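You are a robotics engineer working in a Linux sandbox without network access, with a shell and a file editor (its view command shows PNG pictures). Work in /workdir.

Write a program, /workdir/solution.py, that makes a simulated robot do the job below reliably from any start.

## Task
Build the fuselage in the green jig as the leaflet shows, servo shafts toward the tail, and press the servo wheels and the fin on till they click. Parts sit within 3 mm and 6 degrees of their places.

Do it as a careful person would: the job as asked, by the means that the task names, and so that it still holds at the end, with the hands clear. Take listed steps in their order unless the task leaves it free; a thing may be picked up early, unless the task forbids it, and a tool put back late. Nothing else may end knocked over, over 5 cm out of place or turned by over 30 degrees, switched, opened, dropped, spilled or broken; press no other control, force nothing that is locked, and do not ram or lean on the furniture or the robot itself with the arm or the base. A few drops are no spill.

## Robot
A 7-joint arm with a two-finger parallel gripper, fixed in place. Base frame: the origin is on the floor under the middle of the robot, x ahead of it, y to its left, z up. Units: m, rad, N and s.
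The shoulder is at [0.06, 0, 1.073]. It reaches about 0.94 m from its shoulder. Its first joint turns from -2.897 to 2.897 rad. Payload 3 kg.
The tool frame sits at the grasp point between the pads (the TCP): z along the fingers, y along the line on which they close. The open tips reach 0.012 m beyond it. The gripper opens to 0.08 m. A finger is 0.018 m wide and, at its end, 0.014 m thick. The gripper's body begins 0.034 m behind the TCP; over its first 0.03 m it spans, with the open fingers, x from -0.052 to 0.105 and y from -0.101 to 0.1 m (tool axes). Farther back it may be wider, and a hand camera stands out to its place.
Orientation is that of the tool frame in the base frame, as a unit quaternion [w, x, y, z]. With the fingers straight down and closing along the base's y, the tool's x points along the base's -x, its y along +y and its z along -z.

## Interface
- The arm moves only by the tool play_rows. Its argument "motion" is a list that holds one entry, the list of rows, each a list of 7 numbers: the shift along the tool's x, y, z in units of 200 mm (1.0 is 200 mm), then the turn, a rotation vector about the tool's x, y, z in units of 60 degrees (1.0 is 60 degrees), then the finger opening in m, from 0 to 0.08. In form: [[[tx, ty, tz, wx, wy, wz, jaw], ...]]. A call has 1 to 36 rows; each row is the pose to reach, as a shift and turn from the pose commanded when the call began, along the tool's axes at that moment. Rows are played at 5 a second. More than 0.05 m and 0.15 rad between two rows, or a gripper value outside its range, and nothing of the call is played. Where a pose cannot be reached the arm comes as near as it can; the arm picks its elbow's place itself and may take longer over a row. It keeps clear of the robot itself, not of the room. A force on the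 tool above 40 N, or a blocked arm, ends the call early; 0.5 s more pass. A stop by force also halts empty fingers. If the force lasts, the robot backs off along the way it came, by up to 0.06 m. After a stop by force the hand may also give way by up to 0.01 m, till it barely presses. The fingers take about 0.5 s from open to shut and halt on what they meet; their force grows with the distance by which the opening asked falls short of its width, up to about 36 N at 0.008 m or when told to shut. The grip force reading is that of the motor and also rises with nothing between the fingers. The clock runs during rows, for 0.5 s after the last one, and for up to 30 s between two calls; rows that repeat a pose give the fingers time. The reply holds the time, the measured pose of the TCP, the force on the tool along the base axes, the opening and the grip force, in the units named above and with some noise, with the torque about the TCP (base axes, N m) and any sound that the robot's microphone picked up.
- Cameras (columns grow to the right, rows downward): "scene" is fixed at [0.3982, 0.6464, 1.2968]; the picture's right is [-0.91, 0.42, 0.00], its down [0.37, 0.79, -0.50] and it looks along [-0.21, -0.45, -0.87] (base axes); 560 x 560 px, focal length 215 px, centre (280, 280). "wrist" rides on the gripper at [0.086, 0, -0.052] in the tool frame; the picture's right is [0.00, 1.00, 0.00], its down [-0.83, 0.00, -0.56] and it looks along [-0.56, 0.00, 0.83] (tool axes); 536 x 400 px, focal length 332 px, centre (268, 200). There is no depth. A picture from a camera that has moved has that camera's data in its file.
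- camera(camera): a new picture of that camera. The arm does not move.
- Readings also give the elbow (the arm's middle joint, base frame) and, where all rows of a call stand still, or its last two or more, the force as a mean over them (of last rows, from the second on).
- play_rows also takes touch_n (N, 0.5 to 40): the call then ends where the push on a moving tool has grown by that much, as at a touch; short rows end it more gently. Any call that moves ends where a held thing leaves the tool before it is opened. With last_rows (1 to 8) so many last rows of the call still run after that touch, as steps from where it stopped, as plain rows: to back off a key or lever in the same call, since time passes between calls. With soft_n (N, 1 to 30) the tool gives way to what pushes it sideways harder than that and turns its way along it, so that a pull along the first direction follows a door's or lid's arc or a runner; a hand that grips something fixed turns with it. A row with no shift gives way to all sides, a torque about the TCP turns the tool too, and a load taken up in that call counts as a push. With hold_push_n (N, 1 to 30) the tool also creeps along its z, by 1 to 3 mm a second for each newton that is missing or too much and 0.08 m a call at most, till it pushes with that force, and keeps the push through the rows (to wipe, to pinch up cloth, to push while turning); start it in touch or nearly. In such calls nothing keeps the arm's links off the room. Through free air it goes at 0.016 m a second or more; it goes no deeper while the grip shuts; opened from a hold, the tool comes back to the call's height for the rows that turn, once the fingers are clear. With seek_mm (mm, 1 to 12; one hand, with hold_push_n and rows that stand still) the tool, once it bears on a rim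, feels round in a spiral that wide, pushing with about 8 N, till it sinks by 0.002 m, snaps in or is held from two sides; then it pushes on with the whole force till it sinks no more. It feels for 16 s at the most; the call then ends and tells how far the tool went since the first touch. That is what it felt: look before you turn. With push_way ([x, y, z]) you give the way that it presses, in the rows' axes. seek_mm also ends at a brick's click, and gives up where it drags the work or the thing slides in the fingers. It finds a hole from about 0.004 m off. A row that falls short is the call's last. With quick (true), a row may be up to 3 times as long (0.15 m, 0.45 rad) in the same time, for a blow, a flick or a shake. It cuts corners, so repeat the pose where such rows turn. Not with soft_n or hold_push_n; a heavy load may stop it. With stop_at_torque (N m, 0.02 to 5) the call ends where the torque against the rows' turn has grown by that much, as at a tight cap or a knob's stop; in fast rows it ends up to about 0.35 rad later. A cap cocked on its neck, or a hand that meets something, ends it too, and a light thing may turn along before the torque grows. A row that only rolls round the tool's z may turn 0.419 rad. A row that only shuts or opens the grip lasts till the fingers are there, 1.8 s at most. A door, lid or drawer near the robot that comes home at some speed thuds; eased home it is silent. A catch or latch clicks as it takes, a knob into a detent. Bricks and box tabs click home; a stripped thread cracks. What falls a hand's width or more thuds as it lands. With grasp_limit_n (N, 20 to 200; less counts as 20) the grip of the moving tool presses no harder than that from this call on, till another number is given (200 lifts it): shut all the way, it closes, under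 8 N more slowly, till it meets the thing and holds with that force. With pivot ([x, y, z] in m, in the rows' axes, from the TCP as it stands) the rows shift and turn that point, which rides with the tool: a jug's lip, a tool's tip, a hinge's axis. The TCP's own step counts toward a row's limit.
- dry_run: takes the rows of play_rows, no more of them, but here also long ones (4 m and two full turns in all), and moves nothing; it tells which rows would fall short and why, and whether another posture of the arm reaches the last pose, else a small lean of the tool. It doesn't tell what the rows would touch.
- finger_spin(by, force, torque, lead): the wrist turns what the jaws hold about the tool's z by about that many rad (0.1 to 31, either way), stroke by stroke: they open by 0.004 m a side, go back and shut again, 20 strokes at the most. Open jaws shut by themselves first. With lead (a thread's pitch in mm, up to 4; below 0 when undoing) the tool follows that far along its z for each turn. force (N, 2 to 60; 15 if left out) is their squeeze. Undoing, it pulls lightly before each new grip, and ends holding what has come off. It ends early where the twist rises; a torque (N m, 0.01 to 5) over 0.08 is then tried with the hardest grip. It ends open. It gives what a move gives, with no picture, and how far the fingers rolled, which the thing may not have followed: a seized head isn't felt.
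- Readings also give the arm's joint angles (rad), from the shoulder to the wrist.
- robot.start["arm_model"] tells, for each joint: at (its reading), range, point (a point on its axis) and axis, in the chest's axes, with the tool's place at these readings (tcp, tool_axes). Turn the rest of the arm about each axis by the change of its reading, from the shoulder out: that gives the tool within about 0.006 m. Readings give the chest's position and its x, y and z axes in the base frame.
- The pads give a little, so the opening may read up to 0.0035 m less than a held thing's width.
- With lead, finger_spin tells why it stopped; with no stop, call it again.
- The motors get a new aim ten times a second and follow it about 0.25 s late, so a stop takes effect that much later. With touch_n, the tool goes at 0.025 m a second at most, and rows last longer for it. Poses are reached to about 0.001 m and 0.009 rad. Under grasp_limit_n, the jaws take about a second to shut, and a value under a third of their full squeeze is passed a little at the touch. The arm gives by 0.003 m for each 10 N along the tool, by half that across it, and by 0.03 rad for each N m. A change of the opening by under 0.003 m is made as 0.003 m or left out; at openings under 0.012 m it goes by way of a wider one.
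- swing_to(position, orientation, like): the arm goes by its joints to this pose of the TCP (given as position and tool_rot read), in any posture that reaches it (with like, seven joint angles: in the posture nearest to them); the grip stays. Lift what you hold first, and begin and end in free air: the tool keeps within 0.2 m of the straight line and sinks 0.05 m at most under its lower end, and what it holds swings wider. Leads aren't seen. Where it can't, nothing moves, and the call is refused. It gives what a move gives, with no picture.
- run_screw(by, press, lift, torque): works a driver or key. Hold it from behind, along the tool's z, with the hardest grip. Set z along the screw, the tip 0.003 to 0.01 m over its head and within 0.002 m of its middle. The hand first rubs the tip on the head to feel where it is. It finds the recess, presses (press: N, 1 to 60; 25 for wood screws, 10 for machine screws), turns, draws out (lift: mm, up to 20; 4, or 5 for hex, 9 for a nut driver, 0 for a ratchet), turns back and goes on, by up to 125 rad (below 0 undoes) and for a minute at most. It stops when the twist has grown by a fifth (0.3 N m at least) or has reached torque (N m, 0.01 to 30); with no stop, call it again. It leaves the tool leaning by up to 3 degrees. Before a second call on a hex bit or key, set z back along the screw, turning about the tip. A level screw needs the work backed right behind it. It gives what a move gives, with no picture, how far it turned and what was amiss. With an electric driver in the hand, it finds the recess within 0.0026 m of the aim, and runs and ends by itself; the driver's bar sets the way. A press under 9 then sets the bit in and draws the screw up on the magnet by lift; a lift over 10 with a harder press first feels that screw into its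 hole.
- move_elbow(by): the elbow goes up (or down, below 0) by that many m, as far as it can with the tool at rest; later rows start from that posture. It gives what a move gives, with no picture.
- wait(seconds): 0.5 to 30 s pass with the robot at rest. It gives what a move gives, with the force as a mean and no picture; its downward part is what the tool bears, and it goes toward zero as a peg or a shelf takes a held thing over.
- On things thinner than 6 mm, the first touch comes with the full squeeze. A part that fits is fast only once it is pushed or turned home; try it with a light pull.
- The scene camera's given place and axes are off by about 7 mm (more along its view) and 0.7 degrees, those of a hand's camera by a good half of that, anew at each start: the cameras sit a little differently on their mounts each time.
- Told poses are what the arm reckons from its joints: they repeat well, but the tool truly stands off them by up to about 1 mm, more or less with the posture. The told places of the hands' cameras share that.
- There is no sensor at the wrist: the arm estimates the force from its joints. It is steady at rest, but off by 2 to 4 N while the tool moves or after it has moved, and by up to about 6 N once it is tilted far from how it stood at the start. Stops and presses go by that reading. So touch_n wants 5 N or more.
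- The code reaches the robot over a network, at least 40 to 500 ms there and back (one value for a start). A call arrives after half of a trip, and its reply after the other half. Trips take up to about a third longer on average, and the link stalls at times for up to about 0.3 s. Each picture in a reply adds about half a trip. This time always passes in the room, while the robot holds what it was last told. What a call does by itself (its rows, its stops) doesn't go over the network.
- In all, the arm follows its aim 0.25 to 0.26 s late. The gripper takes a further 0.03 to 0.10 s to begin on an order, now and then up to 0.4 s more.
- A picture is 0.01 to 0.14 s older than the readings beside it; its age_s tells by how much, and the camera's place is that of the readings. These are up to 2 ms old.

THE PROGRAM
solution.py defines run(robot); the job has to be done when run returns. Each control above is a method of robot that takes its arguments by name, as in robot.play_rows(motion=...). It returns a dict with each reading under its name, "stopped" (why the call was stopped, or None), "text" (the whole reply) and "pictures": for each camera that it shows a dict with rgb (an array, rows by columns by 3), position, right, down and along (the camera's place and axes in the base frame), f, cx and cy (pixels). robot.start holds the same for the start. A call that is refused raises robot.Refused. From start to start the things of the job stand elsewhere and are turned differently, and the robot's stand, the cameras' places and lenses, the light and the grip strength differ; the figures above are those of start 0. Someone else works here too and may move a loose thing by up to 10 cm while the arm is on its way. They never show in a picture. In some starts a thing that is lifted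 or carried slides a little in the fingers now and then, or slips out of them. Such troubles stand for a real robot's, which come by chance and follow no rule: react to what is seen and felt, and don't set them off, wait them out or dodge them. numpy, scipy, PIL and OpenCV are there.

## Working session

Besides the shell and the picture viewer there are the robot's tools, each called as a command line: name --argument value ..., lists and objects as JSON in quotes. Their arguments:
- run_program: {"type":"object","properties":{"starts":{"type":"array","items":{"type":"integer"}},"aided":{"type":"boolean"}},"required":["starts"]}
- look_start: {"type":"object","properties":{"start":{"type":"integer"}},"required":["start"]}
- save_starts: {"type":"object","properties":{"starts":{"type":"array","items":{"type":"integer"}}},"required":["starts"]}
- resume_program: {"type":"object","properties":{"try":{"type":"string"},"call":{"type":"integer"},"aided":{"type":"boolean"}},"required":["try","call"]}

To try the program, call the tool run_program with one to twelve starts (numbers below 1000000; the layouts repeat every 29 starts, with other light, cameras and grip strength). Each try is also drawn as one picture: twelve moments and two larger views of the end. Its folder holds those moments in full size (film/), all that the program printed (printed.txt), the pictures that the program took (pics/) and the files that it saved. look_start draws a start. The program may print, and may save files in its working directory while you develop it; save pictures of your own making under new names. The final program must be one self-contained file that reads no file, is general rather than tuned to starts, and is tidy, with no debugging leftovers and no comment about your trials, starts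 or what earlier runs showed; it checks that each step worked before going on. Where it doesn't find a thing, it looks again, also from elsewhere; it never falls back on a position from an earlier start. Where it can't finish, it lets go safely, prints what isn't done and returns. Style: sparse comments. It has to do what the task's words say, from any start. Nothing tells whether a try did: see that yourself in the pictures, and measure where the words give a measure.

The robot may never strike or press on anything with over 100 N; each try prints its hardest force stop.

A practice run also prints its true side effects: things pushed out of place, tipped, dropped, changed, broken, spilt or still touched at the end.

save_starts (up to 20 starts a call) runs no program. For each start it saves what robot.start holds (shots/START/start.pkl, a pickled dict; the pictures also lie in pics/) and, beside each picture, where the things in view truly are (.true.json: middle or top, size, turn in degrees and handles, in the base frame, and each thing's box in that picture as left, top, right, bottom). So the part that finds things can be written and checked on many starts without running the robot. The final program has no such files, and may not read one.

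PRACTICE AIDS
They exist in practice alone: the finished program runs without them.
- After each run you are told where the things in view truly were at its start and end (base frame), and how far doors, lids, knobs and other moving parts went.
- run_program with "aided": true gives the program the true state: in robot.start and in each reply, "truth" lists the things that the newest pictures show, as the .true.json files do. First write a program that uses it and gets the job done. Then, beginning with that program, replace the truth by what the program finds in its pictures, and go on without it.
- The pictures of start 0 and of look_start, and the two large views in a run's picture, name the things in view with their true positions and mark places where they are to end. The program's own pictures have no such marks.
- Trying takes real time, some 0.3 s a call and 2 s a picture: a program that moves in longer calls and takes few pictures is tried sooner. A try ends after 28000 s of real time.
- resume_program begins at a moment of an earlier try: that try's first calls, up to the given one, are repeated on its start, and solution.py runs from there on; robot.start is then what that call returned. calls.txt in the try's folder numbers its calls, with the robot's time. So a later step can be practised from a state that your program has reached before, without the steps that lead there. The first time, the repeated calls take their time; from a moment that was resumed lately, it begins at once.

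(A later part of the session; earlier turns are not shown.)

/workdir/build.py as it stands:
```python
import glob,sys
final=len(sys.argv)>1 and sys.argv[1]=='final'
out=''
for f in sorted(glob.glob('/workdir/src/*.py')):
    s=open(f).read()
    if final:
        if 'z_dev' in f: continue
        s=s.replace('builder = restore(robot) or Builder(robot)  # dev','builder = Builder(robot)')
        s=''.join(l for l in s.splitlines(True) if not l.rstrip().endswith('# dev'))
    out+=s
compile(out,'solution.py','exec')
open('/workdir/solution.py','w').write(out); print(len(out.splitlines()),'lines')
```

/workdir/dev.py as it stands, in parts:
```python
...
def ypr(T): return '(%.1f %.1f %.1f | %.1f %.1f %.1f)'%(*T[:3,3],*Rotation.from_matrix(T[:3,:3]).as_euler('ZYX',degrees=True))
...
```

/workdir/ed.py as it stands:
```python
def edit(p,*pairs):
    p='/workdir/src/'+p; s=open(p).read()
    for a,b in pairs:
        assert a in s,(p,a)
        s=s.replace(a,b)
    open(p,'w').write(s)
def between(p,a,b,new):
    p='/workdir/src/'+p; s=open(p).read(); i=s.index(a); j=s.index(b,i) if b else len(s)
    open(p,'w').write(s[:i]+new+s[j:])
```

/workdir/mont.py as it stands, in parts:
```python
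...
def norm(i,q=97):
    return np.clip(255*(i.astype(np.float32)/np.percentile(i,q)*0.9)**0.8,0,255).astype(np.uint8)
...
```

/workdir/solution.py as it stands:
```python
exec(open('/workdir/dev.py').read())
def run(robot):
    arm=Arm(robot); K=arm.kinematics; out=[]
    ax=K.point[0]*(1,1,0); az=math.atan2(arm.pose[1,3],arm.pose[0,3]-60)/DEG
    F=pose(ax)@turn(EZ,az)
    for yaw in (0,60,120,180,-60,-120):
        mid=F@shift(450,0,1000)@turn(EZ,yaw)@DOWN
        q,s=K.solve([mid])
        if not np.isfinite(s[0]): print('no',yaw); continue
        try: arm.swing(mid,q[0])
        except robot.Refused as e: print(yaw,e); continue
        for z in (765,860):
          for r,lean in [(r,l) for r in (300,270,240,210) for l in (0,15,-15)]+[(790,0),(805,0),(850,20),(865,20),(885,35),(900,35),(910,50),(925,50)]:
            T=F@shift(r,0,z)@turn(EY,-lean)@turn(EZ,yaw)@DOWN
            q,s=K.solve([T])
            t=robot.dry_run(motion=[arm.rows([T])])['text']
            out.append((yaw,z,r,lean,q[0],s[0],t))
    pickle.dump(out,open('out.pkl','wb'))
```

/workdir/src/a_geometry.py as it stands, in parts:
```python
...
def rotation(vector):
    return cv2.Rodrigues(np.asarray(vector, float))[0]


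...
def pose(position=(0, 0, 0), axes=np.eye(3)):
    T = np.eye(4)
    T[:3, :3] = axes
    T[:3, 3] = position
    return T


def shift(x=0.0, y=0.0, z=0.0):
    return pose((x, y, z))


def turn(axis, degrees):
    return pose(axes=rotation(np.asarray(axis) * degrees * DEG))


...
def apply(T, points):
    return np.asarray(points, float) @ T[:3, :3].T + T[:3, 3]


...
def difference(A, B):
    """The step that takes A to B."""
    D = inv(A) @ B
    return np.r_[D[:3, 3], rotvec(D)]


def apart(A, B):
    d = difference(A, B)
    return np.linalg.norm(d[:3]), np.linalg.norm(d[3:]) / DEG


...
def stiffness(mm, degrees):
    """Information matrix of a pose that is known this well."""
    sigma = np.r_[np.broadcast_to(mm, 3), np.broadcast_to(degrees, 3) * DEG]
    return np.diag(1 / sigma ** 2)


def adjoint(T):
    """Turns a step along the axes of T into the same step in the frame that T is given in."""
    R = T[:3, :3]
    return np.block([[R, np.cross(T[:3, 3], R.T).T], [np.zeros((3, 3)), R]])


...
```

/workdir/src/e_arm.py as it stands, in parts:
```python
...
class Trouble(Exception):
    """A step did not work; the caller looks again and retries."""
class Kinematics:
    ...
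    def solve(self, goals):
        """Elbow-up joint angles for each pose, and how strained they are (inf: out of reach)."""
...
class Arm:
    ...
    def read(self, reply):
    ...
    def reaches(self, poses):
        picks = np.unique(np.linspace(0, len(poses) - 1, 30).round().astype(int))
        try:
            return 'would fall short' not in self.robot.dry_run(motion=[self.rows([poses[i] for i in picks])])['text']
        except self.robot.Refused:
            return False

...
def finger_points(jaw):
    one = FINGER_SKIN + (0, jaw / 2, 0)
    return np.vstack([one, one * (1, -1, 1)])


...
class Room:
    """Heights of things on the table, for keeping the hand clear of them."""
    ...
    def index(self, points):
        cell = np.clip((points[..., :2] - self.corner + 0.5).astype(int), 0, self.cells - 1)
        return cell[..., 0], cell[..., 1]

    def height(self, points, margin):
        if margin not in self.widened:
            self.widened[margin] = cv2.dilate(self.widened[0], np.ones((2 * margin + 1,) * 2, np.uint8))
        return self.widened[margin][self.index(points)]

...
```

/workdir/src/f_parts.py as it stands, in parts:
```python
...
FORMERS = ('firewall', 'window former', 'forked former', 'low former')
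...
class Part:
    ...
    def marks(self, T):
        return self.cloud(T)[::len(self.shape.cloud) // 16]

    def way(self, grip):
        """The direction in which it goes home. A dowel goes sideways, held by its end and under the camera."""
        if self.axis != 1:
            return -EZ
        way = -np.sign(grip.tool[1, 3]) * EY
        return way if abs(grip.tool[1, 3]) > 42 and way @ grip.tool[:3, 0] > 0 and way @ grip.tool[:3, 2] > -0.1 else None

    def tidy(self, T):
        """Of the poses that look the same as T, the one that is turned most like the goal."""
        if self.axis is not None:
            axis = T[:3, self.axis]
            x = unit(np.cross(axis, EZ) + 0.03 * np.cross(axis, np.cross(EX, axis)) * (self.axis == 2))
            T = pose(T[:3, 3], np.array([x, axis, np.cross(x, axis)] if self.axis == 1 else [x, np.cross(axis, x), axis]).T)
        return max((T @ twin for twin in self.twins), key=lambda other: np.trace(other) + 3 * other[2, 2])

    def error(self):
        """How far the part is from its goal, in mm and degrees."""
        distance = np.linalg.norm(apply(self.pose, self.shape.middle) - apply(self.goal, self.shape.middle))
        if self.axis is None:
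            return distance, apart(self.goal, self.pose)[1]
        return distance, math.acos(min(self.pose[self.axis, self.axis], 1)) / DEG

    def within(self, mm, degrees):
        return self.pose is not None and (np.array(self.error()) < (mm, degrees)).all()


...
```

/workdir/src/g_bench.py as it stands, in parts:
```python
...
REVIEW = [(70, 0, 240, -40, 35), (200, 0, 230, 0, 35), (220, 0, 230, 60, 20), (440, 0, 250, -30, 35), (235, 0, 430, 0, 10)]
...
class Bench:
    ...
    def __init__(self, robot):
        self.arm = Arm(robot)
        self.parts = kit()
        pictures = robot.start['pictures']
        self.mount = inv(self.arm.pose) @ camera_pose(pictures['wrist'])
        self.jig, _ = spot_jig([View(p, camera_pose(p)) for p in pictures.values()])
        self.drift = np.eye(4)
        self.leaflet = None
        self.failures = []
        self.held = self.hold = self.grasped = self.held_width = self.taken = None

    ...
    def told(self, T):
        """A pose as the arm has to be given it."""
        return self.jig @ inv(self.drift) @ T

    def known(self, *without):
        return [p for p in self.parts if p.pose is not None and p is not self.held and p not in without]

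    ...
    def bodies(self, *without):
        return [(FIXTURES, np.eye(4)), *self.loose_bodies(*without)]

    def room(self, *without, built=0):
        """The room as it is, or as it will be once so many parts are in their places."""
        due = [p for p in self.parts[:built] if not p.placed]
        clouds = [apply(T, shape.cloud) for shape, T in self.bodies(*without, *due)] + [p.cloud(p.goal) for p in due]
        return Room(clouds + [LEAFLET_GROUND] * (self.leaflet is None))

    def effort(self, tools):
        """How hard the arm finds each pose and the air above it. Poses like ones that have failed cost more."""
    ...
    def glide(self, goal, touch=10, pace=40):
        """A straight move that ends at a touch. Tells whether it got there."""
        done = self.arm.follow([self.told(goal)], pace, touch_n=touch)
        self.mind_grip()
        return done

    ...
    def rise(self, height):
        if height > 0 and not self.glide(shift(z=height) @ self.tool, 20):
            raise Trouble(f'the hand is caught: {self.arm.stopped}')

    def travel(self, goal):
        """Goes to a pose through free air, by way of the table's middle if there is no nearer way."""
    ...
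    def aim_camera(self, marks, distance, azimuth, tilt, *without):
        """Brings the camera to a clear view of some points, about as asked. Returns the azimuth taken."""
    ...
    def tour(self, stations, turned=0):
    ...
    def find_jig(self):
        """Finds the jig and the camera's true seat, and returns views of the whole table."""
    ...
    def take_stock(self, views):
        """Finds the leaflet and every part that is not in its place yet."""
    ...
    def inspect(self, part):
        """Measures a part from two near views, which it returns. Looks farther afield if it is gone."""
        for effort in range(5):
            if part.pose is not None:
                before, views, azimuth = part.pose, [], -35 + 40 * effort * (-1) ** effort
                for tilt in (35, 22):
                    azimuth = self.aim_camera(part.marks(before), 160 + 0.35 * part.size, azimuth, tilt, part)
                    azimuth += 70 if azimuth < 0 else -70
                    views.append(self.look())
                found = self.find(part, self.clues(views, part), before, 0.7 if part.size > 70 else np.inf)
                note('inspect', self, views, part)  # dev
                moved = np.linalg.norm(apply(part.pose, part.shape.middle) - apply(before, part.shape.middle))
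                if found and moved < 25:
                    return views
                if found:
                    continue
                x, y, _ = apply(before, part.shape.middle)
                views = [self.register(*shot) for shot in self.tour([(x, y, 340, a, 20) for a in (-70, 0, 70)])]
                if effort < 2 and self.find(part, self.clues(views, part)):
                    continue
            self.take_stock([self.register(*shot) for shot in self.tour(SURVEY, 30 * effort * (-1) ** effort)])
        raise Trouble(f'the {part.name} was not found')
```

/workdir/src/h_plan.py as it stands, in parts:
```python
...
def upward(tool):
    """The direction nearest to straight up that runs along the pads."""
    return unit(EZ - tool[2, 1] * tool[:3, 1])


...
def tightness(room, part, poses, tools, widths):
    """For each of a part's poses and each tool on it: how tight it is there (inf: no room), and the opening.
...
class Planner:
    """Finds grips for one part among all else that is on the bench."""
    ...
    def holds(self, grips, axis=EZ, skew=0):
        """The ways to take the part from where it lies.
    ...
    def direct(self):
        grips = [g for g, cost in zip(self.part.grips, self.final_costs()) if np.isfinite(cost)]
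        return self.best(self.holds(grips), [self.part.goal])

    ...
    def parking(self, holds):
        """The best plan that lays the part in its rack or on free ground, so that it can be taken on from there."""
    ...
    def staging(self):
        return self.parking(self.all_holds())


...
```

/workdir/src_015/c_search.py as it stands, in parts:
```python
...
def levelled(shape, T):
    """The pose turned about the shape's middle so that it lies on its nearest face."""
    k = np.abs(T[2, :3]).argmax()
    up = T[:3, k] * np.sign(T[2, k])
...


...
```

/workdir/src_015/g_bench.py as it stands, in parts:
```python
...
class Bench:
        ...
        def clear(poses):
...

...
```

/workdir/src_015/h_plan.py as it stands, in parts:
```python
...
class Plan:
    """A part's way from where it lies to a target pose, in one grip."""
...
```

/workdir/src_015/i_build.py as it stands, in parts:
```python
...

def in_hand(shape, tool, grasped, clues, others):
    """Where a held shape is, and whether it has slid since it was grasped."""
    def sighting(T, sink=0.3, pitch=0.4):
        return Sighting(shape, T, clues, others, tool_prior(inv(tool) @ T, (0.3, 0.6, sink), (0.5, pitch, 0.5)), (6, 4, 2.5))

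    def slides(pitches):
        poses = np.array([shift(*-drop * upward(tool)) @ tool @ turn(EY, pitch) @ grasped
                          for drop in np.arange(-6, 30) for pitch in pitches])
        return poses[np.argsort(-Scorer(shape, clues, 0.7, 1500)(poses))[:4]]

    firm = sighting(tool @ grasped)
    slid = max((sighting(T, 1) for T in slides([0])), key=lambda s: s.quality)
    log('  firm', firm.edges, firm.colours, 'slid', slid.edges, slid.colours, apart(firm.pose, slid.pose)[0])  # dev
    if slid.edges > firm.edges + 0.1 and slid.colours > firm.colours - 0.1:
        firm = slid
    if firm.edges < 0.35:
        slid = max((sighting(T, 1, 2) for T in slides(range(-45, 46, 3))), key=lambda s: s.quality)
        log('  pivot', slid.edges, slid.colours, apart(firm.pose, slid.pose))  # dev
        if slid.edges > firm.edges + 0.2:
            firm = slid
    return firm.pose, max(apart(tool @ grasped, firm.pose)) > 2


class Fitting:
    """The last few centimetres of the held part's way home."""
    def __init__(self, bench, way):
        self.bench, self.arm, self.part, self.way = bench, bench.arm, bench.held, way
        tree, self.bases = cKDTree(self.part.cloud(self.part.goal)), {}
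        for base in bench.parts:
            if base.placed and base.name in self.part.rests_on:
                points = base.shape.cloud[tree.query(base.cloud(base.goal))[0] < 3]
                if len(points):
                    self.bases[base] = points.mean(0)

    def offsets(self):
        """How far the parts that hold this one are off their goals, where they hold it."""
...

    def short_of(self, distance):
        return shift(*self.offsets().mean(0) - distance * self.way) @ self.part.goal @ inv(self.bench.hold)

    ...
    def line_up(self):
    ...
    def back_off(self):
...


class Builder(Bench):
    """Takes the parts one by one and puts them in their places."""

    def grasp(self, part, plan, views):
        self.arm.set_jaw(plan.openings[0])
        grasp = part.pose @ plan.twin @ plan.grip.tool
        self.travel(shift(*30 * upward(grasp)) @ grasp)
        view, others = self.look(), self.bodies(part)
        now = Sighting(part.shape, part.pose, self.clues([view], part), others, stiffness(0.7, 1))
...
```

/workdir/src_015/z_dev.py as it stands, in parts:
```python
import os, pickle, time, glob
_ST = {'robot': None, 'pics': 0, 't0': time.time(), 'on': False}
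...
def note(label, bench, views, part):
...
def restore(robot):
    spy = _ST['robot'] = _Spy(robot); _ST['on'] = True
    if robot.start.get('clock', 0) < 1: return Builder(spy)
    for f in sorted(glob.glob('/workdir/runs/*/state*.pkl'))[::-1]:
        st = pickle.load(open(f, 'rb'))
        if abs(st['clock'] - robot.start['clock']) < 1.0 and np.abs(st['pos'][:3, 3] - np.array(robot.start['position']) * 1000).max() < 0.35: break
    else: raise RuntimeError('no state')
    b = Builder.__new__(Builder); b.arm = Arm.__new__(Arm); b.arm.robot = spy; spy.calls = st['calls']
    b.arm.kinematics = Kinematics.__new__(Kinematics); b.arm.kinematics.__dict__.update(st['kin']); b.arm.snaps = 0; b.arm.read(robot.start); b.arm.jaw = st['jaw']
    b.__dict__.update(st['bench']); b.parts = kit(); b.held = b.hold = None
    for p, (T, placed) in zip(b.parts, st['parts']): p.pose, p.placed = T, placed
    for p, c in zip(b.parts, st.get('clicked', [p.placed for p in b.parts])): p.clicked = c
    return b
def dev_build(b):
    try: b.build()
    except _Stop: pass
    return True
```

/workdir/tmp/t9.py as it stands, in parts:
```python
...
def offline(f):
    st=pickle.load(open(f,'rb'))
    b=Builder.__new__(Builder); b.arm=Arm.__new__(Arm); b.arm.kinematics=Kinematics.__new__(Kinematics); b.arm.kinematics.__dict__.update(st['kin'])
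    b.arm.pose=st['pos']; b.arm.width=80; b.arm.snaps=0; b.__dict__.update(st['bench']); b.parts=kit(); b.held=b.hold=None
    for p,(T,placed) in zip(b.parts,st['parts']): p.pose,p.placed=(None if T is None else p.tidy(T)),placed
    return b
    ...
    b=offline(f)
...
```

```bash
cd /workdir; python3 - <<'E'
from ed import *
edit('i_build.py',
("        return shift(*self.offsets().mean(0) - distance * self.way) @ self.part.goal @ inv(self.bench.hold)",
 "        return shift(*self.offsets().mean(0) + self.high - distance * self.way) @ self.part.goal @ inv(self.bench.hold)"),
("        tree, self.bases = cKDTree(self.part.cloud(self.part.goal)), {}\n",
 "        # A dowel that comes in low jams in its hole; one that comes in high does not.\n        self.high = 0.6 * EZ * (self.part.axis == 1)\n        tree, self.bases = cKDTree(self.part.cloud(self.part.goal)), {}\n"))
between('i_build.py','class Builder(Bench):',None,'''class Handler(Bench):
    """Takes hold of parts, and puts them in or down."""

    def feel_down(self, goal, beyond, way=-EZ):
        """The slow end of a move that may end on something."""
        self.glide(shift(*beyond * way) @ goal, 7 if beyond else 10, 2)

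    def grasp(self, part, hold, views):
        self.arm.set_jaw(hold.opening)
        grasp, width = part.pose @ hold.twin @ hold.grip.tool, hold.grip.width
        self.failures.append(grasp)
        self.travel(shift(*30 * upward(grasp)) @ grasp)
        view, others = self.look(), self.bodies(part)
        now = Sighting(part.shape, part.pose, self.clues([view], part), others, stiffness(0.7, 1))
        log('pre-grasp', now.edges, now.colours, difference(part.pose, now.pose))  # dev
        if now.quality < 0.35 and not np.allclose(part.doubted, grasp[:3, 3], atol=6):
            note('moved', self, [view], part)  # dev
            part.doubted = self.failures.pop()[:3, 3]
            raise Trouble(f'the {part.name} has moved')
        part.pose = Fit(part.shape, part.pose, [*views, view], others, part.prior + stiffness(2, 2), (4, 2.5)).pose
        note('pre-grasp', self, [view], part)  # dev
        grasp = part.pose @ hold.twin @ hold.grip.tool
        up = upward(grasp)
        low = self.room(part).gap([grasp], finger_points(width), 0)[0] < 2
        if not self.glide(shift(*18 * up) @ grasp):
            raise Trouble(f'the hand met something by the {part.name}')
        self.feel_down(grasp, 5 * low, -up)
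        x, _, z, _, pitch, _ = difference(self.tool, grasp)
        log('down', low, self.tool[2, 3], self.arm.force, difference(self.tool, grasp))  # dev
        if up @ (self.tool - grasp)[:3, 3] > 2.5:
            raise Trouble(f'the fingers met something by the {part.name}')
        self.arm.set_jaw(0)
        self.arm.rest()
        log('gripped', self.arm.width, width, self.arm.force, difference(self.tool, grasp))  # dev
        if not max(width - 4, 0.7) < self.arm.width < width + (6 if hold.rough else 1.5):
            self.arm.set_jaw(hold.opening)
            raise Trouble(f'the grip on the {part.name} failed')
        self.failures.pop()
        self.held, self.held_width = part, self.arm.width
        self.hold = self.grasped = pose((x, 0, z), rotation(pitch * EY)) @ inv(hold.grip.tool)
        self.taken = Plan(hold, self.tool @ self.hold, hold.opening, 0)

    def sight(self, bases=(), play=0.5):
        """Measures the held part in the hand, and those that it is to rest on. Tells whether it slid."""
        part, view = self.held, self.look()
        tool = self.tool
        part.pose, slid = in_hand(part.shape, tool, self.grasped, self.clues([view]), self.bodies())
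        log('in hand', slid, adjoint(self.hold) @ difference(tool @ self.grasped, part.pose))  # dev
        self.hold = inv(tool) @ part.pose
        if slid:
            self.grasped = self.hold
        for base in bases:
            others = self.bodies(base) + [(part.shape, part.pose)]
            fit = Fit(base.shape, base.pose, [view], others, stiffness((0.5, play, 0.2), (0.6 * play, 0.3, 0.3)), (8 * play, 2.5))
            base.pose = fit.pose
            log('base', base.name, fit.score, difference(base.goal, base.pose))  # dev
        note('sight', self, [view], part)  # dev
        return slid

    def seat(self, plan):
        part = self.held
        fitting = Fitting(self, part.way(plan.hold.grip))
        insert = fitting.press if part.clicks else fitting.thread if part.axis == 1 else fitting.lower
        self.failures.append(fitting.short_of(0))
        self.travel(shift(z=25) @ fitting.short_of(part.travel + 9))
        for _ in range(3):
            fitting.line_up()
            if insert():
                self.failures.pop()
                self.centre()
                return self.release(plan.opening)
            fitting.back_off()
        raise Trouble(f'the {part.name} does not go in')

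    def centre(self):
        """Takes up the play that the held part, and all that it sits in, has in the jig."""
        for _ in range(2):
            middle = self.held.shape.middle
            off = (apply(self.held.goal, middle) - apply(self.tool @ self.hold, middle)) * (1, 1, 0)
            log('centre', off)  # dev
            if np.linalg.norm(off) < 1 or not self.glide(shift(*off) @ self.tool, 8, 1):
                return

    def release(self, opening):
        self.held.pose, self.held = self.tool @ self.hold, None
        self.arm.set_jaw(opening)
        self.rise(30)

    def set_down(self, plan):
        part = self.held
        self.failures.append(plan.target @ inv(self.hold))
        self.travel(shift(z=40) @ plan.target @ inv(self.hold))
        self.failures.pop()
        self.sight()
        self.glide(shift(z=15) @ plan.target @ inv(self.hold))
        self.feel_down(plan.target @ inv(self.hold), 5)
        log('set down', difference(plan.target, self.tool @ self.hold))  # dev
        self.release(plan.opening)
        part.pose = levelled(part.shape, part.pose)

    def let_go(self):
        """Frees the hand after a step that went wrong. What it holds is parked, or put back where it was."""
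        for attempt in range(3):
            try:
                if self.held:
                    self.set_down(attempt < 2 and Planner(self, self.held).parking([self.taken.hold]) or self.taken)
                return self.rise(30)
            except Exception as trouble:
                log('TROUBLE again', trouble)  # dev
                print('Setback:', trouble)
        if self.held:
            self.arm.follow([self.told(shift(z=-self.tool[2, 3]) @ self.tool)], 3, touch_n=7)
            self.release(self.held_width + 14)

    def upright_tool(self, position, yaws):
        """The easiest pose with the fingers down at a place."""
        tools = np.array([shift(*position) @ turn(EZ, yaw) @ DOWN for yaw in yaws])
        return tools[(self.effort(tools) + 9 * (self.room().gap(tools, PALM.cloud, 4) < 2)).argmin()]

    def thumb(self, part):
        """Presses a part that has not clicked yet with the shut fingertips."""
        cloud = part.cloud()
        top = cloud[cloud[:, 2] > cloud[:, 2].max() - 1].mean(0)
        tool = self.upright_tool(top + TIP * EZ, range(0, 360, 45))
        self.arm.set_jaw(0)
        self.travel(shift(z=8) @ tool)
        self.feel_down(tool, 4)
        snaps = self.arm.snaps
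        for force in (15, 20, 25, 30, 30):
            if self.arm.snaps == snaps:
                self.arm.play([self.told(shift(z=self.tool[2, 3] - tool[2, 3]) @ tool)] * 5, hold_push_n=force)
        self.arm.follow([self.told(shift(z=40) @ self.tool)], 8)
        part.clicked = self.arm.snaps > snaps

    def square(self):
        """Shuts the jaws to the fuselage's width at both ends, which stands its sides up and centres it."""
        for x, z in SQUARING:
            tool = self.upright_tool((x, 0, z), (0, 180))
            self.arm.set_jaw(80)
            self.travel(shift(z=35) @ tool)
            note('square', self, [self.look()], self.parts[6]) if 0 else None  # dev
            self.look()
            for y in (0, 2.5, -2.5):
                self.glide(shift(0, y, 20) @ tool)
                if self.glide(shift(y=y) @ tool, 7, 2):
                    for left, jaw in enumerate((76, 72.5, 69, 65.5), -3):
                        self.arm.set_jaw(jaw)
                        if y:
                            self.glide(shift(y=-y * left / 3) @ tool, 10, 1)
                    log('squared', x, y, self.arm.width, self.arm.force)  # dev
                    break
            self.arm.set_jaw(80)
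            self.rise(35)
        for part in self.parts:
            if part.placed and part.name in BODY:
                x, _, z = apply(part.pose, part.shape.middle) - apply(part.goal, part.shape.middle)
                part.pose = shift(x, 0, z) @ part.goal


class Builder(Handler):
    """Takes the parts one by one and puts them in their places."""

    def remeasure(self, part, views):
        """Finds a part near its place, trying the ways in which it has play. Tells whether it is seen."""
        clues, others = best_views(self.clues(views, part), part.shape, part.pose), self.bodies(part)
        guesses = [part.pose] + [shift(y=y) @ part.goal for y in (range(-9, 10, 3) if part.axis == 1 else (-2.5, 0, 2.5))]
        if part.name == 'side':
            guesses += [T @ turn(EX, -4 * np.sign(part.goal[1, 3])) for T in guesses[1:]]
        seen = max((Sighting(part.shape, T, clues, others, stiffness(1.5, 2)) for T in guesses), key=lambda s: s.quality)
        part.pose = part.tidy(seen.pose)
        log('check', part.name, seen.edges, seen.colours, difference(part.goal, part.pose))  # dev
        return seen.found

    def check(self, part):
        """Tells whether the part is seen in its place."""
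        views = [self.look()]
        self.aim_camera(part.marks(part.goal), 160 + 0.35 * part.size, 0, 40, part)
        views.append(self.look())
        found = self.remeasure(part, views)
        note('check', self, views, part)  # dev
        return found and part.within(2.2, 4.5)

    def nudge(self, part, views):
        """Shifts a part that sits a little off, without lifting it."""
        hold = min(Planner(self, part).holds(part.grips), key=lambda h: h.cost, default=None)
        if hold is None:
            raise Trouble(f'the {part.name} cannot be gripped')
        self.grasp(part, hold, views)
        self.centre()
        self.release(hold.opening)

    def carry(self, part, plan, views):
        """Takes the part to the plan's target, which is its place or one on the way there."""
        home = np.allclose(plan.target, part.goal)
        log('plan' if home else 'aside', part.name, plan.target, plan.hold.grip.tool, plan.hold.grip.width, plan.hold.opening, plan.opening, plan.hold.rough, plan.cost)  # dev
        threaded = part.threaded()
        self.grasp(part, plan.hold, views)
        if threaded:
            Fitting(self, -np.sign(self.tool[1, 3]) * EY).back_off()
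        self.rise(25)
        if home:
            self.seat(plan)
            part.placed = self.check(part) and part.clicked == part.clicks
        else:
            self.set_down(plan)

    def move_aside(self, part):
        views = self.inspect(part)
        plan = Planner(self, part).staging()
        return self.carry(part, plan, views) if plan else self.make_room(part)

    def make_room(self, part):
        """Moves the nearest loose thing that keeps the hand from the part."""
        tree = cKDTree(part.cloud()[:, :2])
        distances = {other: tree.query(other.cloud()[::9, :2])[0].min() for other in self.known(part) if not other.placed}
        for other in sorted(distances, key=distances.get)[:4]:
            planner = Planner(self, part, other)
            if distances[other] < 110 and (planner.direct() or planner.staging()) and Planner(self, other).staging():
                return self.move_aside(other)
        raise Trouble(f'the {part.name} cannot be gripped')

    def in_the_way(self, part):
        """The loose parts that lie on this one, or where an earlier part has to go."""
        below, blockers = Room([part.cloud()]), []
        for other in self.known(part):
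            points = other.cloud()[::3]
            under = below.height(points, 1)
            covers = (under > 0).sum() > 3 and np.median((points[:, 2] - under)[under > 0]) > 0
            sites = [p.cloud(p.goal) for p in self.parts[:self.parts.index(other)] if not p.placed]
            high = [(site, points[points[:, 2] > site[:, 2].min() - 4]) for site in sites]
            if not other.placed and (covers or any(
                    (cKDTree(site[:, :2]).query(mine[:, :2])[0] < 6).any() for site, mine in high)):
                blockers.append(other)
        return blockers

    def advance(self, part):
        """One step toward having the part in its place."""
        blockers = self.in_the_way(part) if part.pose is not None else []
        if blockers:
            return self.move_aside(max(blockers, key=lambda p: p.cloud()[:, 2].min()))
        views = self.inspect(part)
        if part.seated():
            if part.clicks and not part.clicked:
                self.thumb(part)
            elif part.within(2.2, 5):
                part.placed = True
            else:
                self.nudge(part, views)
            return
        planner = Planner(self, part)
        plan = planner.direct()
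        misfit = part.error()[0] < 25 and part.name in NEEDS_SQUARE
        if plan is None or plan.cost > 7 or misfit:
            detour = planner.staging()
            plan = detour if detour and (plan is None or misfit or detour.cost < plan.cost - 1) else plan
        if plan is None:
            return self.make_room(part)
        if part.name in NEEDS_SQUARE and np.allclose(plan.target, part.goal) and not misfit:
            self.square()
        self.carry(part, plan, views)

    def attempt(self, step, *arguments):
        """Runs a step, and frees the hand if it goes wrong. Tells whether it worked."""
        try:
            step(*arguments)
            return True
        except Exception as trouble:
            log('TROUBLE', trouble, '' if isinstance(trouble, Trouble) else traceback.format_exc())  # dev
            print('Setback:', trouble)
            self.setbacks += 1
            self.let_go()
            return False

    def place(self, part):
        self.setbacks = 0
        for _ in range(16):
            if part.placed or self.setbacks > 6:
                break
            checkpoint(self, part)  # dev
            self.attempt(self.advance, part)
        return part.placed

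    def review(self):
        """Looks over the whole fuselage and returns the parts that are out of place."""
        views = [self.register(*shot) for shot in self.tour(REVIEW)]
        for part in self.parts:
            self.remeasure(part, views)
        note('review', self, views, part)  # dev
        return [part for part in self.parts if not part.within(2.2, 4.5)]

    def build(self):
        """Builds the fuselage, and returns the parts that are not in their places."""
        if self.leaflet is None:  # dev
            self.take_stock(self.find_jig())
        if not all(self.place(part) for part in self.parts):
            return [part for part in self.parts if not part.placed]
        checkpoint(self, self.parts[-1])  # dev
        for _ in range(3):
            astray = self.review()
            log('astray', [p.name for p in astray])  # dev
            if not astray:
                return []
            if any(part.name in BODY for part in astray):
                self.attempt(self.square)
            for part in astray:
                if part.name in ('dowel', 'hatch', 'fin', 'tailplane'):
                    part.placed = False
                    self.place(part)
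        return [part for part in self.review() if not part.within(3, 6)]


def run(robot):
    builder = restore(robot) or Builder(robot)  # dev
    if dev_build(builder): return  # dev
    try:
        missing = builder.build()
    except Exception as trouble:
        print('Stopped:', trouble)
        missing = [part for part in builder.parts if not part.placed]
        builder.let_go()
    print('Not done: ' + ', '.join(part.name for part in missing) if missing else 'The fuselage is built.')
''')
edit('i_build.py',("            note('square', self, [self.look()], self.parts[6]) if 0 else None  # dev\n",""),
("def in_hand(shape","""SQUARING = ((252, 68), (39, 63))
BODY = (*FORMERS, 'side', 'servo plate', 'servo', 'servo wheel')
NEEDS_SQUARE = ('boom', 'servo plate', 'dowel', 'hatch')


def in_hand(shape"""))
edit('f_parts.py',("""    def within(self, mm, degrees):
""","""    def threaded(self):
        \"\"\"Whether it is a dowel that sticks in a hole.\"\"\"
        near = np.abs(self.cloud() - self.goal[:3, 3]) < (6, 33, 6)
        return self.axis == 1 and near.all(1).any()

    def seated(self):
        \"\"\"Whether it sits in its place, though maybe not yet true.\"\"\"
        x, y, z = np.abs(apply(self.pose, self.shape.middle) - apply(self.goal, self.shape.middle))
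        level = z < 1.2 + self.clicks and self.error()[1] < 5
        return self.clicked or level and x < 5 and y < (15 if self.axis == 1 else 5)

    def within(self, mm, degrees):
"""))
edit('g_bench.py',("        self.failures = []\n","        self.failures, self.setbacks = [], 0\n"),
("before, views, azimuth = part.pose, [], -35 + 40 * effort * (-1) ** effort","before, views, azimuth = part.pose, [], (-35, -75, 45, 5, 85)[(effort + self.setbacks) % 5]"))
edit('z_dev.py',("import os, pickle, time, glob","import os, pickle, time, glob, traceback"),
("b.held = b.hold = None\n","b.held = b.hold = None; b.failures, b.setbacks = [], 0\n"),
("    try: b.build()\n","    try: m = b.build(); log('RESULT', [p.name for p in m]); print('RESULT', [p.name for p in m])\n"))
E
sed -i 's/b.held=b.hold=None/b.held=b.hold=None; b.failures,b.setbacks=[],0/' tmp/t9.py
cat > sim.py <<'E'
"""sim.py layouts... : offline run of the planner with a perfect arm and perfect sight"""
__name0__=__name__; __name__='x'
exec(open('/workdir/tmp/t9.py').read())
class Ref(Exception): pass
class FakeArm:
    def __init__(s,b):
        s.kinematics=b.arm.kinematics; s.pose=b.arm.pose; s.width=s.jaw=80; s.snaps=0; s.stopped=None; s.force=np.zeros(3); s.b=b
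        s.joints=s.kinematics.solve([s.pose])[0][0]; s.robot=type('R',(),{'Refused':Ref})
    def follow(s,path,pace=40,**o):
        s.pose=path[-1]; q,st=s.kinematics.solve([s.pose]); s.joints=q[0]
        if not np.isfinite(st[0]): OUT.append('   ! unreachable '+ypr(s.b.tool)+' q4 %.2f'%q[0,3])
        return True
    def play(s,poses,**o):
        if o.get('hold_push_n',0)>=20: s.snaps+=1
    def set_jaw(s,mm): s.jaw=s.width=mm if mm else s.grip
    def rest(s,*a): pass
    def swing(s,g,q): s.pose=g; s.joints=q
class Seen:
    def __init__(s,shape,T,*a,**k): s.pose=T; s.edges=s.colours=s.quality=s.score=1; s.found=True
Sighting=Fit=Seen
def in_hand(shape,tool,grasped,*a): return tool@grasped,False
def best_views(*a): return []
OUT=[]
def log(*a):
    if a[0] in('aside','TROUBLE','TROUBLE again','tour') or a[0]=='plan' and (VERB or a[-1]>6): OUT.append('   '+' '.join(map(_fmt,a)))
def checkpoint(*a): pass
def print_(*a): pass
Fitting.push=lambda s,d,**k: s.arm.follow([s.bench.told(s.short_of(max(d,0)))])
class Sim(Builder):
    def look(s): return None
    def shoot(s): return None,None
    def register(s,*a): return None
    def clues(s,*a): return []
    def find(s,part,*a,**k): part.prior=np.eye(6); return True
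    def feel_down(s,goal,*a): s.glide(goal)
    def grasp(s,part,hold,views): s.arm.grip=hold.grip.width; super().grasp(part,hold,views)
    def set_down(s,plan):
        part=s.held; super().set_down(plan)
        if part.home is not None and np.allclose(plan.target,part.home): part.pose=part.home
        else: part.pose=shift(z=-part.cloud()[:,2].min())@part.pose
def make(f):
    b=offline(f); b.__class__=Sim; b.drift=np.eye(4); b.arm=FakeArm(b); return b
VERB=False
if __name0__=='__main__':
    import builtins,io,contextlib
    for n in sys.argv[1:]:
        if n=='-v': VERB=True; continue
        t=time.time(); b=make(n if '/' in n else f'lay/{n}.pkl'); OUT.clear()
        with contextlib.redirect_stdout(io.StringIO()):
            for p in b.parts:
                if not b.place(p): OUT.append('   FAILED '+p.name+' '+ypr(p.pose)); p.pose,p.placed=p.goal,True
        print(n,'%.0fs'%(time.time()-t)); print('\n'.join(dict.fromkeys(OUT)),flush=True)
E
export OMP_NUM_THREADS=1; python3 sim.py -v 0
```

```text
0 40s
   aside boom (-80.0 -50.0 8.0|-90.0 0.0 0.0) (5.0 0.0 10.0|0.0 0.0 180.0) 10 19.00 24.00 False 5.27
   aside battery (280.0 -95.0 11.0|180.0 0.0 90.0) (0.0 6.0 0.0|90.0 -90.0 0.0) 62.00 76.00 76.00 False 10.82
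   aside battery (460.0 175.0 18.3|90.0 0.0 -15.0) (0.0 -11.5 9.6|-90.0 50.0 180.0) 62.00 76.00 76.00 False 7.52
   plan battery (45.0 0.0 35.0|0.0 0.0 0.0) (0.0 0.0 9.0|0.0 0.0 180.0) 22.00 36.00 36.00 False 0.68
   plan receiver (135.0 0.0 40.0|0.0 0.0 0.0) (0.0 0.0 15.0|0.0 0.0 180.0) 16.00 30.00 30.00 False 0.69
   plan firewall (0.0 0.0 5.0|0.0 0.0 0.0) (0.0 22.0 41.0|-90.0 0.0 180.0) 3 17.00 17.00 False 1.38
   plan window former (90.0 0.0 5.0|0.0 0.0 0.0) (0.0 -22.0 61.0|90.0 0.0 180.0) 3 17.00 17.00 False 0.72
   plan forked former (180.0 0.0 5.0|0.0 0.0 0.0) (0.0 22.0 61.0|90.0 10.0 180.0) 3 17.00 17.00 False 0.88
   plan low former (270.0 0.0 5.0|0.0 0.0 0.0) (0.0 -22.0 45.0|90.0 0.0 180.0) 3 17.00 17.00 False 0.64
   plan side (135.0 31.0 16.0|0.0 0.0 0.0) (0.0 0.0 58.0|0.0 0.0 180.0) 3 17.00 17.00 False 0.89
   plan side (135.0 -31.0 16.0|0.0 0.0 0.0) (0.0 0.0 58.0|0.0 0.0 180.0) 3 17.00 17.00 False 0.83
   plan boom (330.0 0.0 43.0|0.0 0.0 0.0) (6.0 0.0 5.9|180.0 -10.0 180.0) 10 24.00 24.00 False 0.97
   plan servo plate (225.0 0.0 60.5|0.0 0.0 0.0) (0.0 0.0 11.1|90.0 0.0 180.0) 52 66.00 66.00 False 1.15
   plan servo (225.0 17.0 62.0|0.0 0.0 0.0) (0.0 0.0 14.7|90.0 0.0 180.0) 22.80 36.80 44.80 False 1.39
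   plan servo (225.0 -17.0 62.0|0.0 0.0 0.0) (0.0 1.9 15.8|-90.0 -10.0 180.0) 22.80 36.80 44.80 False 1.66
   plan servo wheel (230.5 17.0 74.0|0.0 0.0 0.0) (0.0 0.0 13.2|-30.0 0.0 180.0) 21 35.00 35.00 False 0.97
   plan servo wheel (230.5 -17.0 74.0|0.0 0.0 0.0) (0.0 3.9 11.8|-90.0 -40.0 180.0) 21 30.00 35.00 False 4.52
   plan dowel (107.0 0.0 72.0|0.0 0.0 0.0) (0.0 -46.0 3.0|90.0 0.0 180.0) 6 20.00 20.00 False 1.62
   plan dowel (163.0 0.0 72.0|0.0 0.0 0.0) (0.0 -46.0 3.0|90.0 0.0 180.0) 6 20.00 20.00 False 1.75
   plan hatch (39.3 0.0 61.0|0.0 0.0 0.0) (-4.4 0.0 24.2|0.0 -20.0 180.0) 36 50.00 50.00 False 2.01
   plan tailplane (465.0 0.0 53.0|0.0 0.0 0.0) (0.0 0.0 8.0|90.0 0.0 180.0) 58 72.00 72.00 False 1.27
   plan fin (465.0 0.0 55.0|0.0 0.0 0.0) (8.0 0.0 53.0|180.0 0.0 180.0) 4 18.00 18.00 False 0.48/workdir/src/i_build.py:316: UserWarning: Gimbal lock detected. Setting third angle to zero since it is not possible to uniquely determine all angles.
  log('plan' if home else 'aside', part.name, plan.target, plan.hold.grip.tool, plan.hold.grip.width, plan.hold.opening, plan.opening, plan.hold.rough, plan.cost)  # dev
```

```bash
cd /workdir; export OMP_NUM_THREADS=1 PYTHONWARNINGS=ignore; (python3 sim.py $(seq 1 14) > tmp/s1.txt 2>&1 &  python3 sim.py $(seq 15 28) > tmp/s2.txt 2>&1; wait); cat tmp/s1.txt tmp/s2.txt | sed -E 's/\.[0-9]+([ |)])/\1/g' | cut -c1-150
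```

```text
1 30s
   aside boom (520 220 8|60 0 0) (-40 0 8|180 0 180) 10 24 24 False 4.95
   aside hatch (-80 -125 5|90 0 0) (26 0 18|0 20 180) 36 58 50 True 6.13
2 30s
   aside receiver (-80 -80 21|90 0 0) (9 0 15|0 30 180) 16 38 30 True 8.43
3 27s
   aside boom (-80 -50 8|-90 0 0) (20 0 8|180 0 180) 10 24 24 False 4.68
4 28s
   aside boom (415 175 8|180 0 0) (-100 0 6|0 0 180) 10 32 24 False 5.08
   aside hatch (-80 -140 5|-90 0 0) (-2 0 18|180 20 180) 36 50 50 True 5.77
5 29s
   aside boom (-80 -50 8|-90 0 0) (-115 0 6|0 0 180) 10 24 24 False 5.54
   aside servo (-65 -170 16|30 0 0) (4 0 7|0 20 180) 11 25 25 False 5.82
6 26s
   aside boom (115 160 8|0 0 0) (-100 0 6|0 0 180) 10 32 24 False 5.25
   aside hatch (-50 -170 5|-120 0 0) (-23 0 10|0 10 180) 65 79 79 False 4.58
7 23s
   aside boom (475 190 8|180 0 0) (-85 0 6|0 0 180) 10 24 24 False 5.09
8 119s
   TROUBLE the battery cannot be gripped 
   FAILED battery (526 253 16 | 75 0 -0)
   aside boom (-80 70 8|90 0 0) (-131 0 5|0 -10 180) 10 24 24 False 7.69
   aside servo (-20 -155 16|30 0 8) (0 9 4|90 40 180) 32 46 46 False 8.76
9 23s
   TROUBLE the tailplane cannot be gripped 
   FAILED tailplane (410 -185 13 | 90 -0 -0)
10 26s
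   aside boom (-80 -50 8|-90 0 0) (-40 0 6|0 0 180) 10 24 24 False 4.72
   aside servo (-65 -110 16|0 0 8) (0 9 4|90 40 180) 32 46 46 False 9.63
11 37s
   aside boom (520 220 8|-120 0 0) (80 0 10|180 0 180) 10 24 24 False 5.39
   aside receiver (-80 -185 21|180 0 -8) (0 -16 13|-90 50 180) 26 40 40 False 7.06
   TROUBLE the hatch cannot be gripped 
   FAILED hatch (481 306 4 | 49 0 -0)
12 23s
   aside boom (-80 -50 8|-90 0 0) (-115 0 8|0 0 180) 10 24 24 False 5.57
13 61s
   aside boom (-80 -50 8|-90 0 0) (50 0 6|180 0 180) 10 24 24 False 4.90
   aside battery (280 -110 16|-150 0 180) (0 2 -14|-90 10 0) 62 76 76 False 14.46
   aside battery (475 85 32|-0 82 180) (-9 0 -11|0 40 0) 22 36 36 False 13.32
   aside battery (430 100 23|0 -15 0) (6 0 5|0 50 180) 22 36 36 False 7.28
   aside receiver (310 -110 15|60 82 180) (-9 0 -11|180 -40 0) 16 30 30 False 13.09
   aside receiver (415 100 13|-150 -90 0) (5 0 -1|180 80 -0) 16 30 30 False 9.43
   aside receiver (265 -95 22|0 -8 0) (10 0 6|180 -60 180) 16 30 30 False 7.30
14 26s
   aside boom (-80 -50 8|-90 0 0) (-85 0 6|0 0 180) 10 24 24 False 5.19
   aside servo plate (-50 -140 1|0 0 0) (0 -13 13|-90 -25 180) 52 66 66 False 6.51
15 46s
   TROUBLE no free way for the arm 
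   TROUBLE again no free way for the arm
   TROUBLE the boom cannot be gripped 
   FAILED boom (-51 -67 -7 | -178 0 -2)
   aside hatch (-80 -140 5|90 0 0) (29 0 20|0 30 180) 36 50 50 False 4.96
16 34s
   aside boom (-80 -50 8|-90 0 0) (50 0 6|180 0 180) 10 24 24 False 5.52
   aside servo (-65 -199 5|0 0 -90) (0 -8 -0|-90 -80 0) 32 46 46 False 12.94
   aside servo (-80 -215 16|180 0 -8) (0 -9 2|90 -60 180) 32 46 46 False 8.89
17 90s
   aside receiver (-20 175 22|-150 0 -15) (0 -9 7|-90 50 180) 26 40 40 False 7.40
   TROUBLE the side cannot be gripped 
   FAILED side (118 -213 3 | -0 -0 0)
   TROUBLE the boom cannot be gripped 
   FAILED boom (76 -80 16 | 161 -2 -6)
   aside servo (-20 174 8|150 0 -82) (0 -7 -3|-90 85 -180) 32 46 46 True 15.92
   aside servo (-80 -65 16|0 0 -8) (0 -9 2|90 -60 180) 32 46 46 False 11.17
   TROUBLE the hatch cannot be gripped 
   FAILED hatch (621 220 4 | 20 0 -0)
18 28s
   aside boom (-80 -50 8|-90 0 0) (-115 0 8|0 0 180) 10 24 24 False 5.67
   aside servo (-80 -155 16|0 0 8) (0 10 7|90 40 180) 32 41 46 False 9.61
   plan tailplane (465 0 53|0 0 0) (0 1 13|-90 30 180) 58 72 72 False 6.95
19 61s
   aside receiver (430 130 8|120 0 90) (0 17 3|90 80 180) 26 40 40 False 8.75
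   aside boom (535 250 8|60 0 0) (-100 0 6|0 0 180) 10 32 24 False 5.05
   TROUBLE the servo wheel cannot be gripped 
   FAILED servo wheel (381 333 25 | 18 53 53)
   ! unreachable (417 317 299 | 161 -32 179) q4 0.55
   aside hatch (-50 -170 5|-120 0 0) (-2 0 18|180 20 180) 36 50 50 True 5.80
20 25s
   aside boom (-80 -50 8|-90 0 0) (5 0 8|0 0 180) 10 32 24 False 4.76
21 25s
   aside boom (490 175 8|0 0 0) (-10 0 10|0 0 180) 10 24 24 False 4.42
22 29s
   aside boom (-65 175 8|-120 0 0) (-10 0 8|0 0 180) 10 24 24 False 4.25
   aside servo plate (-80 -125 1|180 0 0) (0 27 12|-90 5 180) 52 66 66 False 4.96
23 25s
   aside boom (415 175 8|180 0 0) (-100 0 6|0 0 180) 10 32 24 False 5.38
   plan tailplane (465 0 53|0 0 0) (0 1 13|-90 30 180) 58 72 72 False 7.01
24 33s
   aside boom (-80 -50 8|-90 0 0) (5 0 8|180 0 180) 10 24 24 False 4.53
   aside side (205 -65 0|180 0 0) (-20 0 58|180 -20 180) 3 25 17 False 5.94
   aside servo plate (-80 -140 1|120 0 0) (0 -14 13|90 -15 180) 52 74 66 True 7.63
25 27s
   aside boom (430 175 8|180 0 0) (5 0 6|0 0 180) 10 24 24 False 4.18
   aside hatch (-50 -170 5|-120 0 0) (-8 0 22|0 -40 180) 36 50 50 True 8.15
26 24s
   aside servo plate (-65 -140 1|0 0 0) (0 16 13|90 25 180) 52 66 66 True 9.31
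27 22s
   aside boom (-80 -50 8|-90 0 0) (-115 0 6|0 0 180) 10 24 24 False 5.49
28 31s
   aside receiver (-80 -170 22|0 0 15) (0 8 3|-90 -70 180) 26 40 40 False 7.55
   aside boom (-80 -50 8|-90 0 0) (-115 0 6|0 0 180) 10 24 24 False 5.53
   aside servo (-65 -185 16|180 0 0) (0 -3 15|-90 20 180) 22 36 36 False 5.15
```

```bash
cd /workdir; cat > tmp/d1.py <<'E'
__name__='x'
exec(open('/workdir/sim.py').read())
def why(n,i,skews=(0,)):
    b=make(f'lay/{n}.pkl'); p=b.parts[i]
    for q in b.parts[:i]: q.pose,q.placed=q.goal,True
    ax=apply(inv(b.jig),b.arm.kinematics.point[0]); m=apply(p.pose,p.shape.middle); d=m-ax
    print(n,p.name,ypr(p.pose),'r %.0f radial %.0f'%(np.hypot(*d[:2]),np.degrees(np.arctan2(d[1],d[0]))))
    P=Planner(b,p); tools=np.array([g.tool for g in p.grips]); w=np.array([g.width for g in p.grips])
    for sk in skews:
        spin=turn(EZ@p.pose[:3,:3],sk)
        bare=tightness(Room([np.zeros((1,3))]),p,p.pose[None],spin@tools,w)[0][0]
        real=tightness(P.room,p,p.pose[None],spin@tools,w)[0][0]
        e=b.effort(p.pose@spin@tools)
        f=np.isfinite
        print('  skew',sk,'n',len(w),'bare',f(bare).sum(),'room',f(real).sum(),'ik',f(e).sum(),'ik&bare',(f(e)&f(bare)).sum(),'all',(f(e)&f(real)).sum(),'spin gap %.1f'%P.room.gap([p.pose@spin],p.shape.cloud,0)[0])
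    return b
S=(-45,-30,-15,0,15,30,45)
bs=[why(8,0,S),why(11,16,S),why(17,16,S),why(17,6),why(17,7),why(17,8)]
E
export OMP_NUM_THREADS=1 PYTHONWARNINGS=ignore; python3 tmp/d1.py; python3 top.py 8 11 17
```

```text
8 battery (526.0 253.0 16.0 | 75.9 0.0 -0.1) r 879 radial 80
  skew -45 n 1152 bare 143 room 5 ik 46 ik&bare 8 all 0 spin gap -0.1
  skew -30 n 1152 bare 213 room 19 ik 62 ik&bare 0 all 0 spin gap -0.1
  skew -15 n 1152 bare 287 room 24 ik 56 ik&bare 23 all 0 spin gap -0.1
  skew 0 n 1152 bare 287 room 33 ik 62 ik&bare 28 all 0 spin gap -0.1
  skew 15 n 1152 bare 286 room 33 ik 46 ik&bare 16 all 0 spin gap -0.1
  skew 30 n 1152 bare 201 room 33 ik 38 ik&bare 0 all 0 spin gap -0.1
  skew 45 n 1152 bare 143 room 33 ik 46 ik&bare 0 all 0 spin gap -0.1
11 hatch (481.8 306.6 4.8 | 49.1 0.9 -0.3) r 871 radial 86
  skew -45 n 438 bare 7 room 3 ik 0 ik&bare 0 all 0 spin gap -0.9
  skew -30 n 438 bare 42 room 14 ik 0 ik&bare 0 all 0 spin gap -0.9
  skew -15 n 438 bare 232 room 158 ik 4 ik&bare 0 all 0 spin gap -0.9
  skew 0 n 438 bare 275 room 183 ik 48 ik&bare 11 all 0 spin gap -0.9
  skew 15 n 438 bare 232 room 138 ik 74 ik&bare 22 all 0 spin gap -0.9
  skew 30 n 438 bare 34 room 6 ik 82 ik&bare 8 all 0 spin gap -0.9
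  skew 45 n 438 bare 5 room 5 ik 82 ik&bare 2 all 2 spin gap -0.9
17 hatch (621.4 220.6 4.9 | 20.5 0.7 -0.1) r 836 radial 55
  skew -45 n 438 bare 9 room 0 ik 0 ik&bare 0 all 0 spin gap -0.6
  skew -30 n 438 bare 45 room 0 ik 28 ik&bare 6 all 0 spin gap -0.6
  skew -15 n 438 bare 234 room 52 ik 118 ik&bare 50 all 0 spin gap -0.6
  skew 0 n 438 bare 283 room 150 ik 142 ik&bare 73 all 0 spin gap -0.6
  skew 15 n 438 bare 236 room 154 ik 146 ik&bare 64 all 0 spin gap -0.6
  skew 30 n 438 bare 34 room 10 ik 148 ik&bare 18 all 0 spin gap -0.6
  skew 45 n 438 bare 7 room 4 ik 147 ik&bare 3 all 0 spin gap -0.6
17 side (118.6 -213.3 3.1 | -0.1 -0.2 0.1) r 250 radial 95
  skew 0 n 84 bare 70 room 70 ik 0 ik&bare 0 all 0 spin gap -1.3
17 side (123.9 -169.2 3.5 | -0.4 -0.0 -0.0) r 294 radial 93
  skew 0 n 84 bare 70 room 70 ik 20 ik&bare 12 all 12 spin gap -0.5
17 boom (76.9 -80.9 16.2 | 161.3 -2.9 -6.4) r 386 radial 99
  skew 0 n 1218 bare 625 room 0 ik 902 ik&bare 446 all 0 spin gap -0.7
```

View /workdir/tmp/a.png

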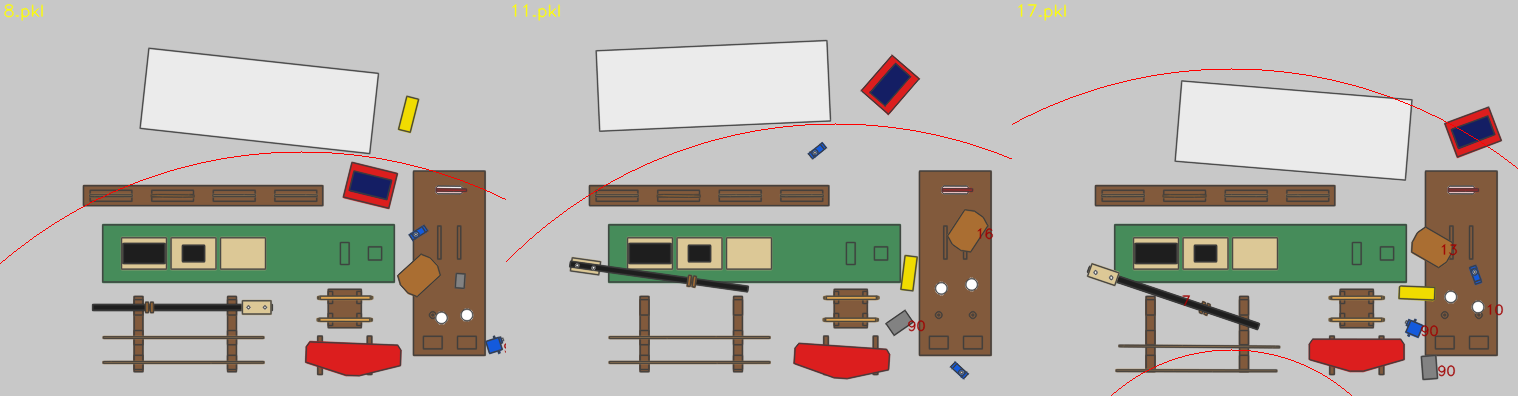

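```bash
cd /workdir; python3 build.py; cat >> solution.py <<'E'

def run(robot):
    arm = Arm(robot); K = arm.kinematics; ax = K.point[0]
    out = []
    az = math.atan2(arm.pose[1, 3] - ax[1], arm.pose[0, 3] - ax[0]) / DEG
    def P(r, z, yaw): return shift(ax[0], ax[1], z) @ turn(EZ, az) @ shift(r, 0, 0) @ turn(EZ, yaw + 180) @ DOWN
    for yaw in (90, -90, 150, 45):
        for z in (920, 870):
            T = P(400, z, yaw); q, s = K.solve([T])
            arm.swing(T, q[0])
            for r in (330, 300, 280, 260, 245, 230):
                T = P(r, z, yaw); arm.follow([T], 20); arm.rest()
                low = [(dz, arm.reaches([shift(z=-dz) @ T])) for dz in (50, 100)]
                print(yaw, z, r, 'off %.0f' % apart(arm.pose, T)[0], arm.joints.round(2).tolist(), 'mine', K.solve([T])[0][0].round(2).tolist(), [int(b) for a, b in low], (arm.stopped or '')[:60])
                out.append((yaw, z, r, T, arm.pose, arm.joints))
            arm.follow([P(400, z, yaw)], 20)
    pickle.dump((K.__dict__, out), open('out.pkl', 'wb'))
E
```

```text
2265 lines
```

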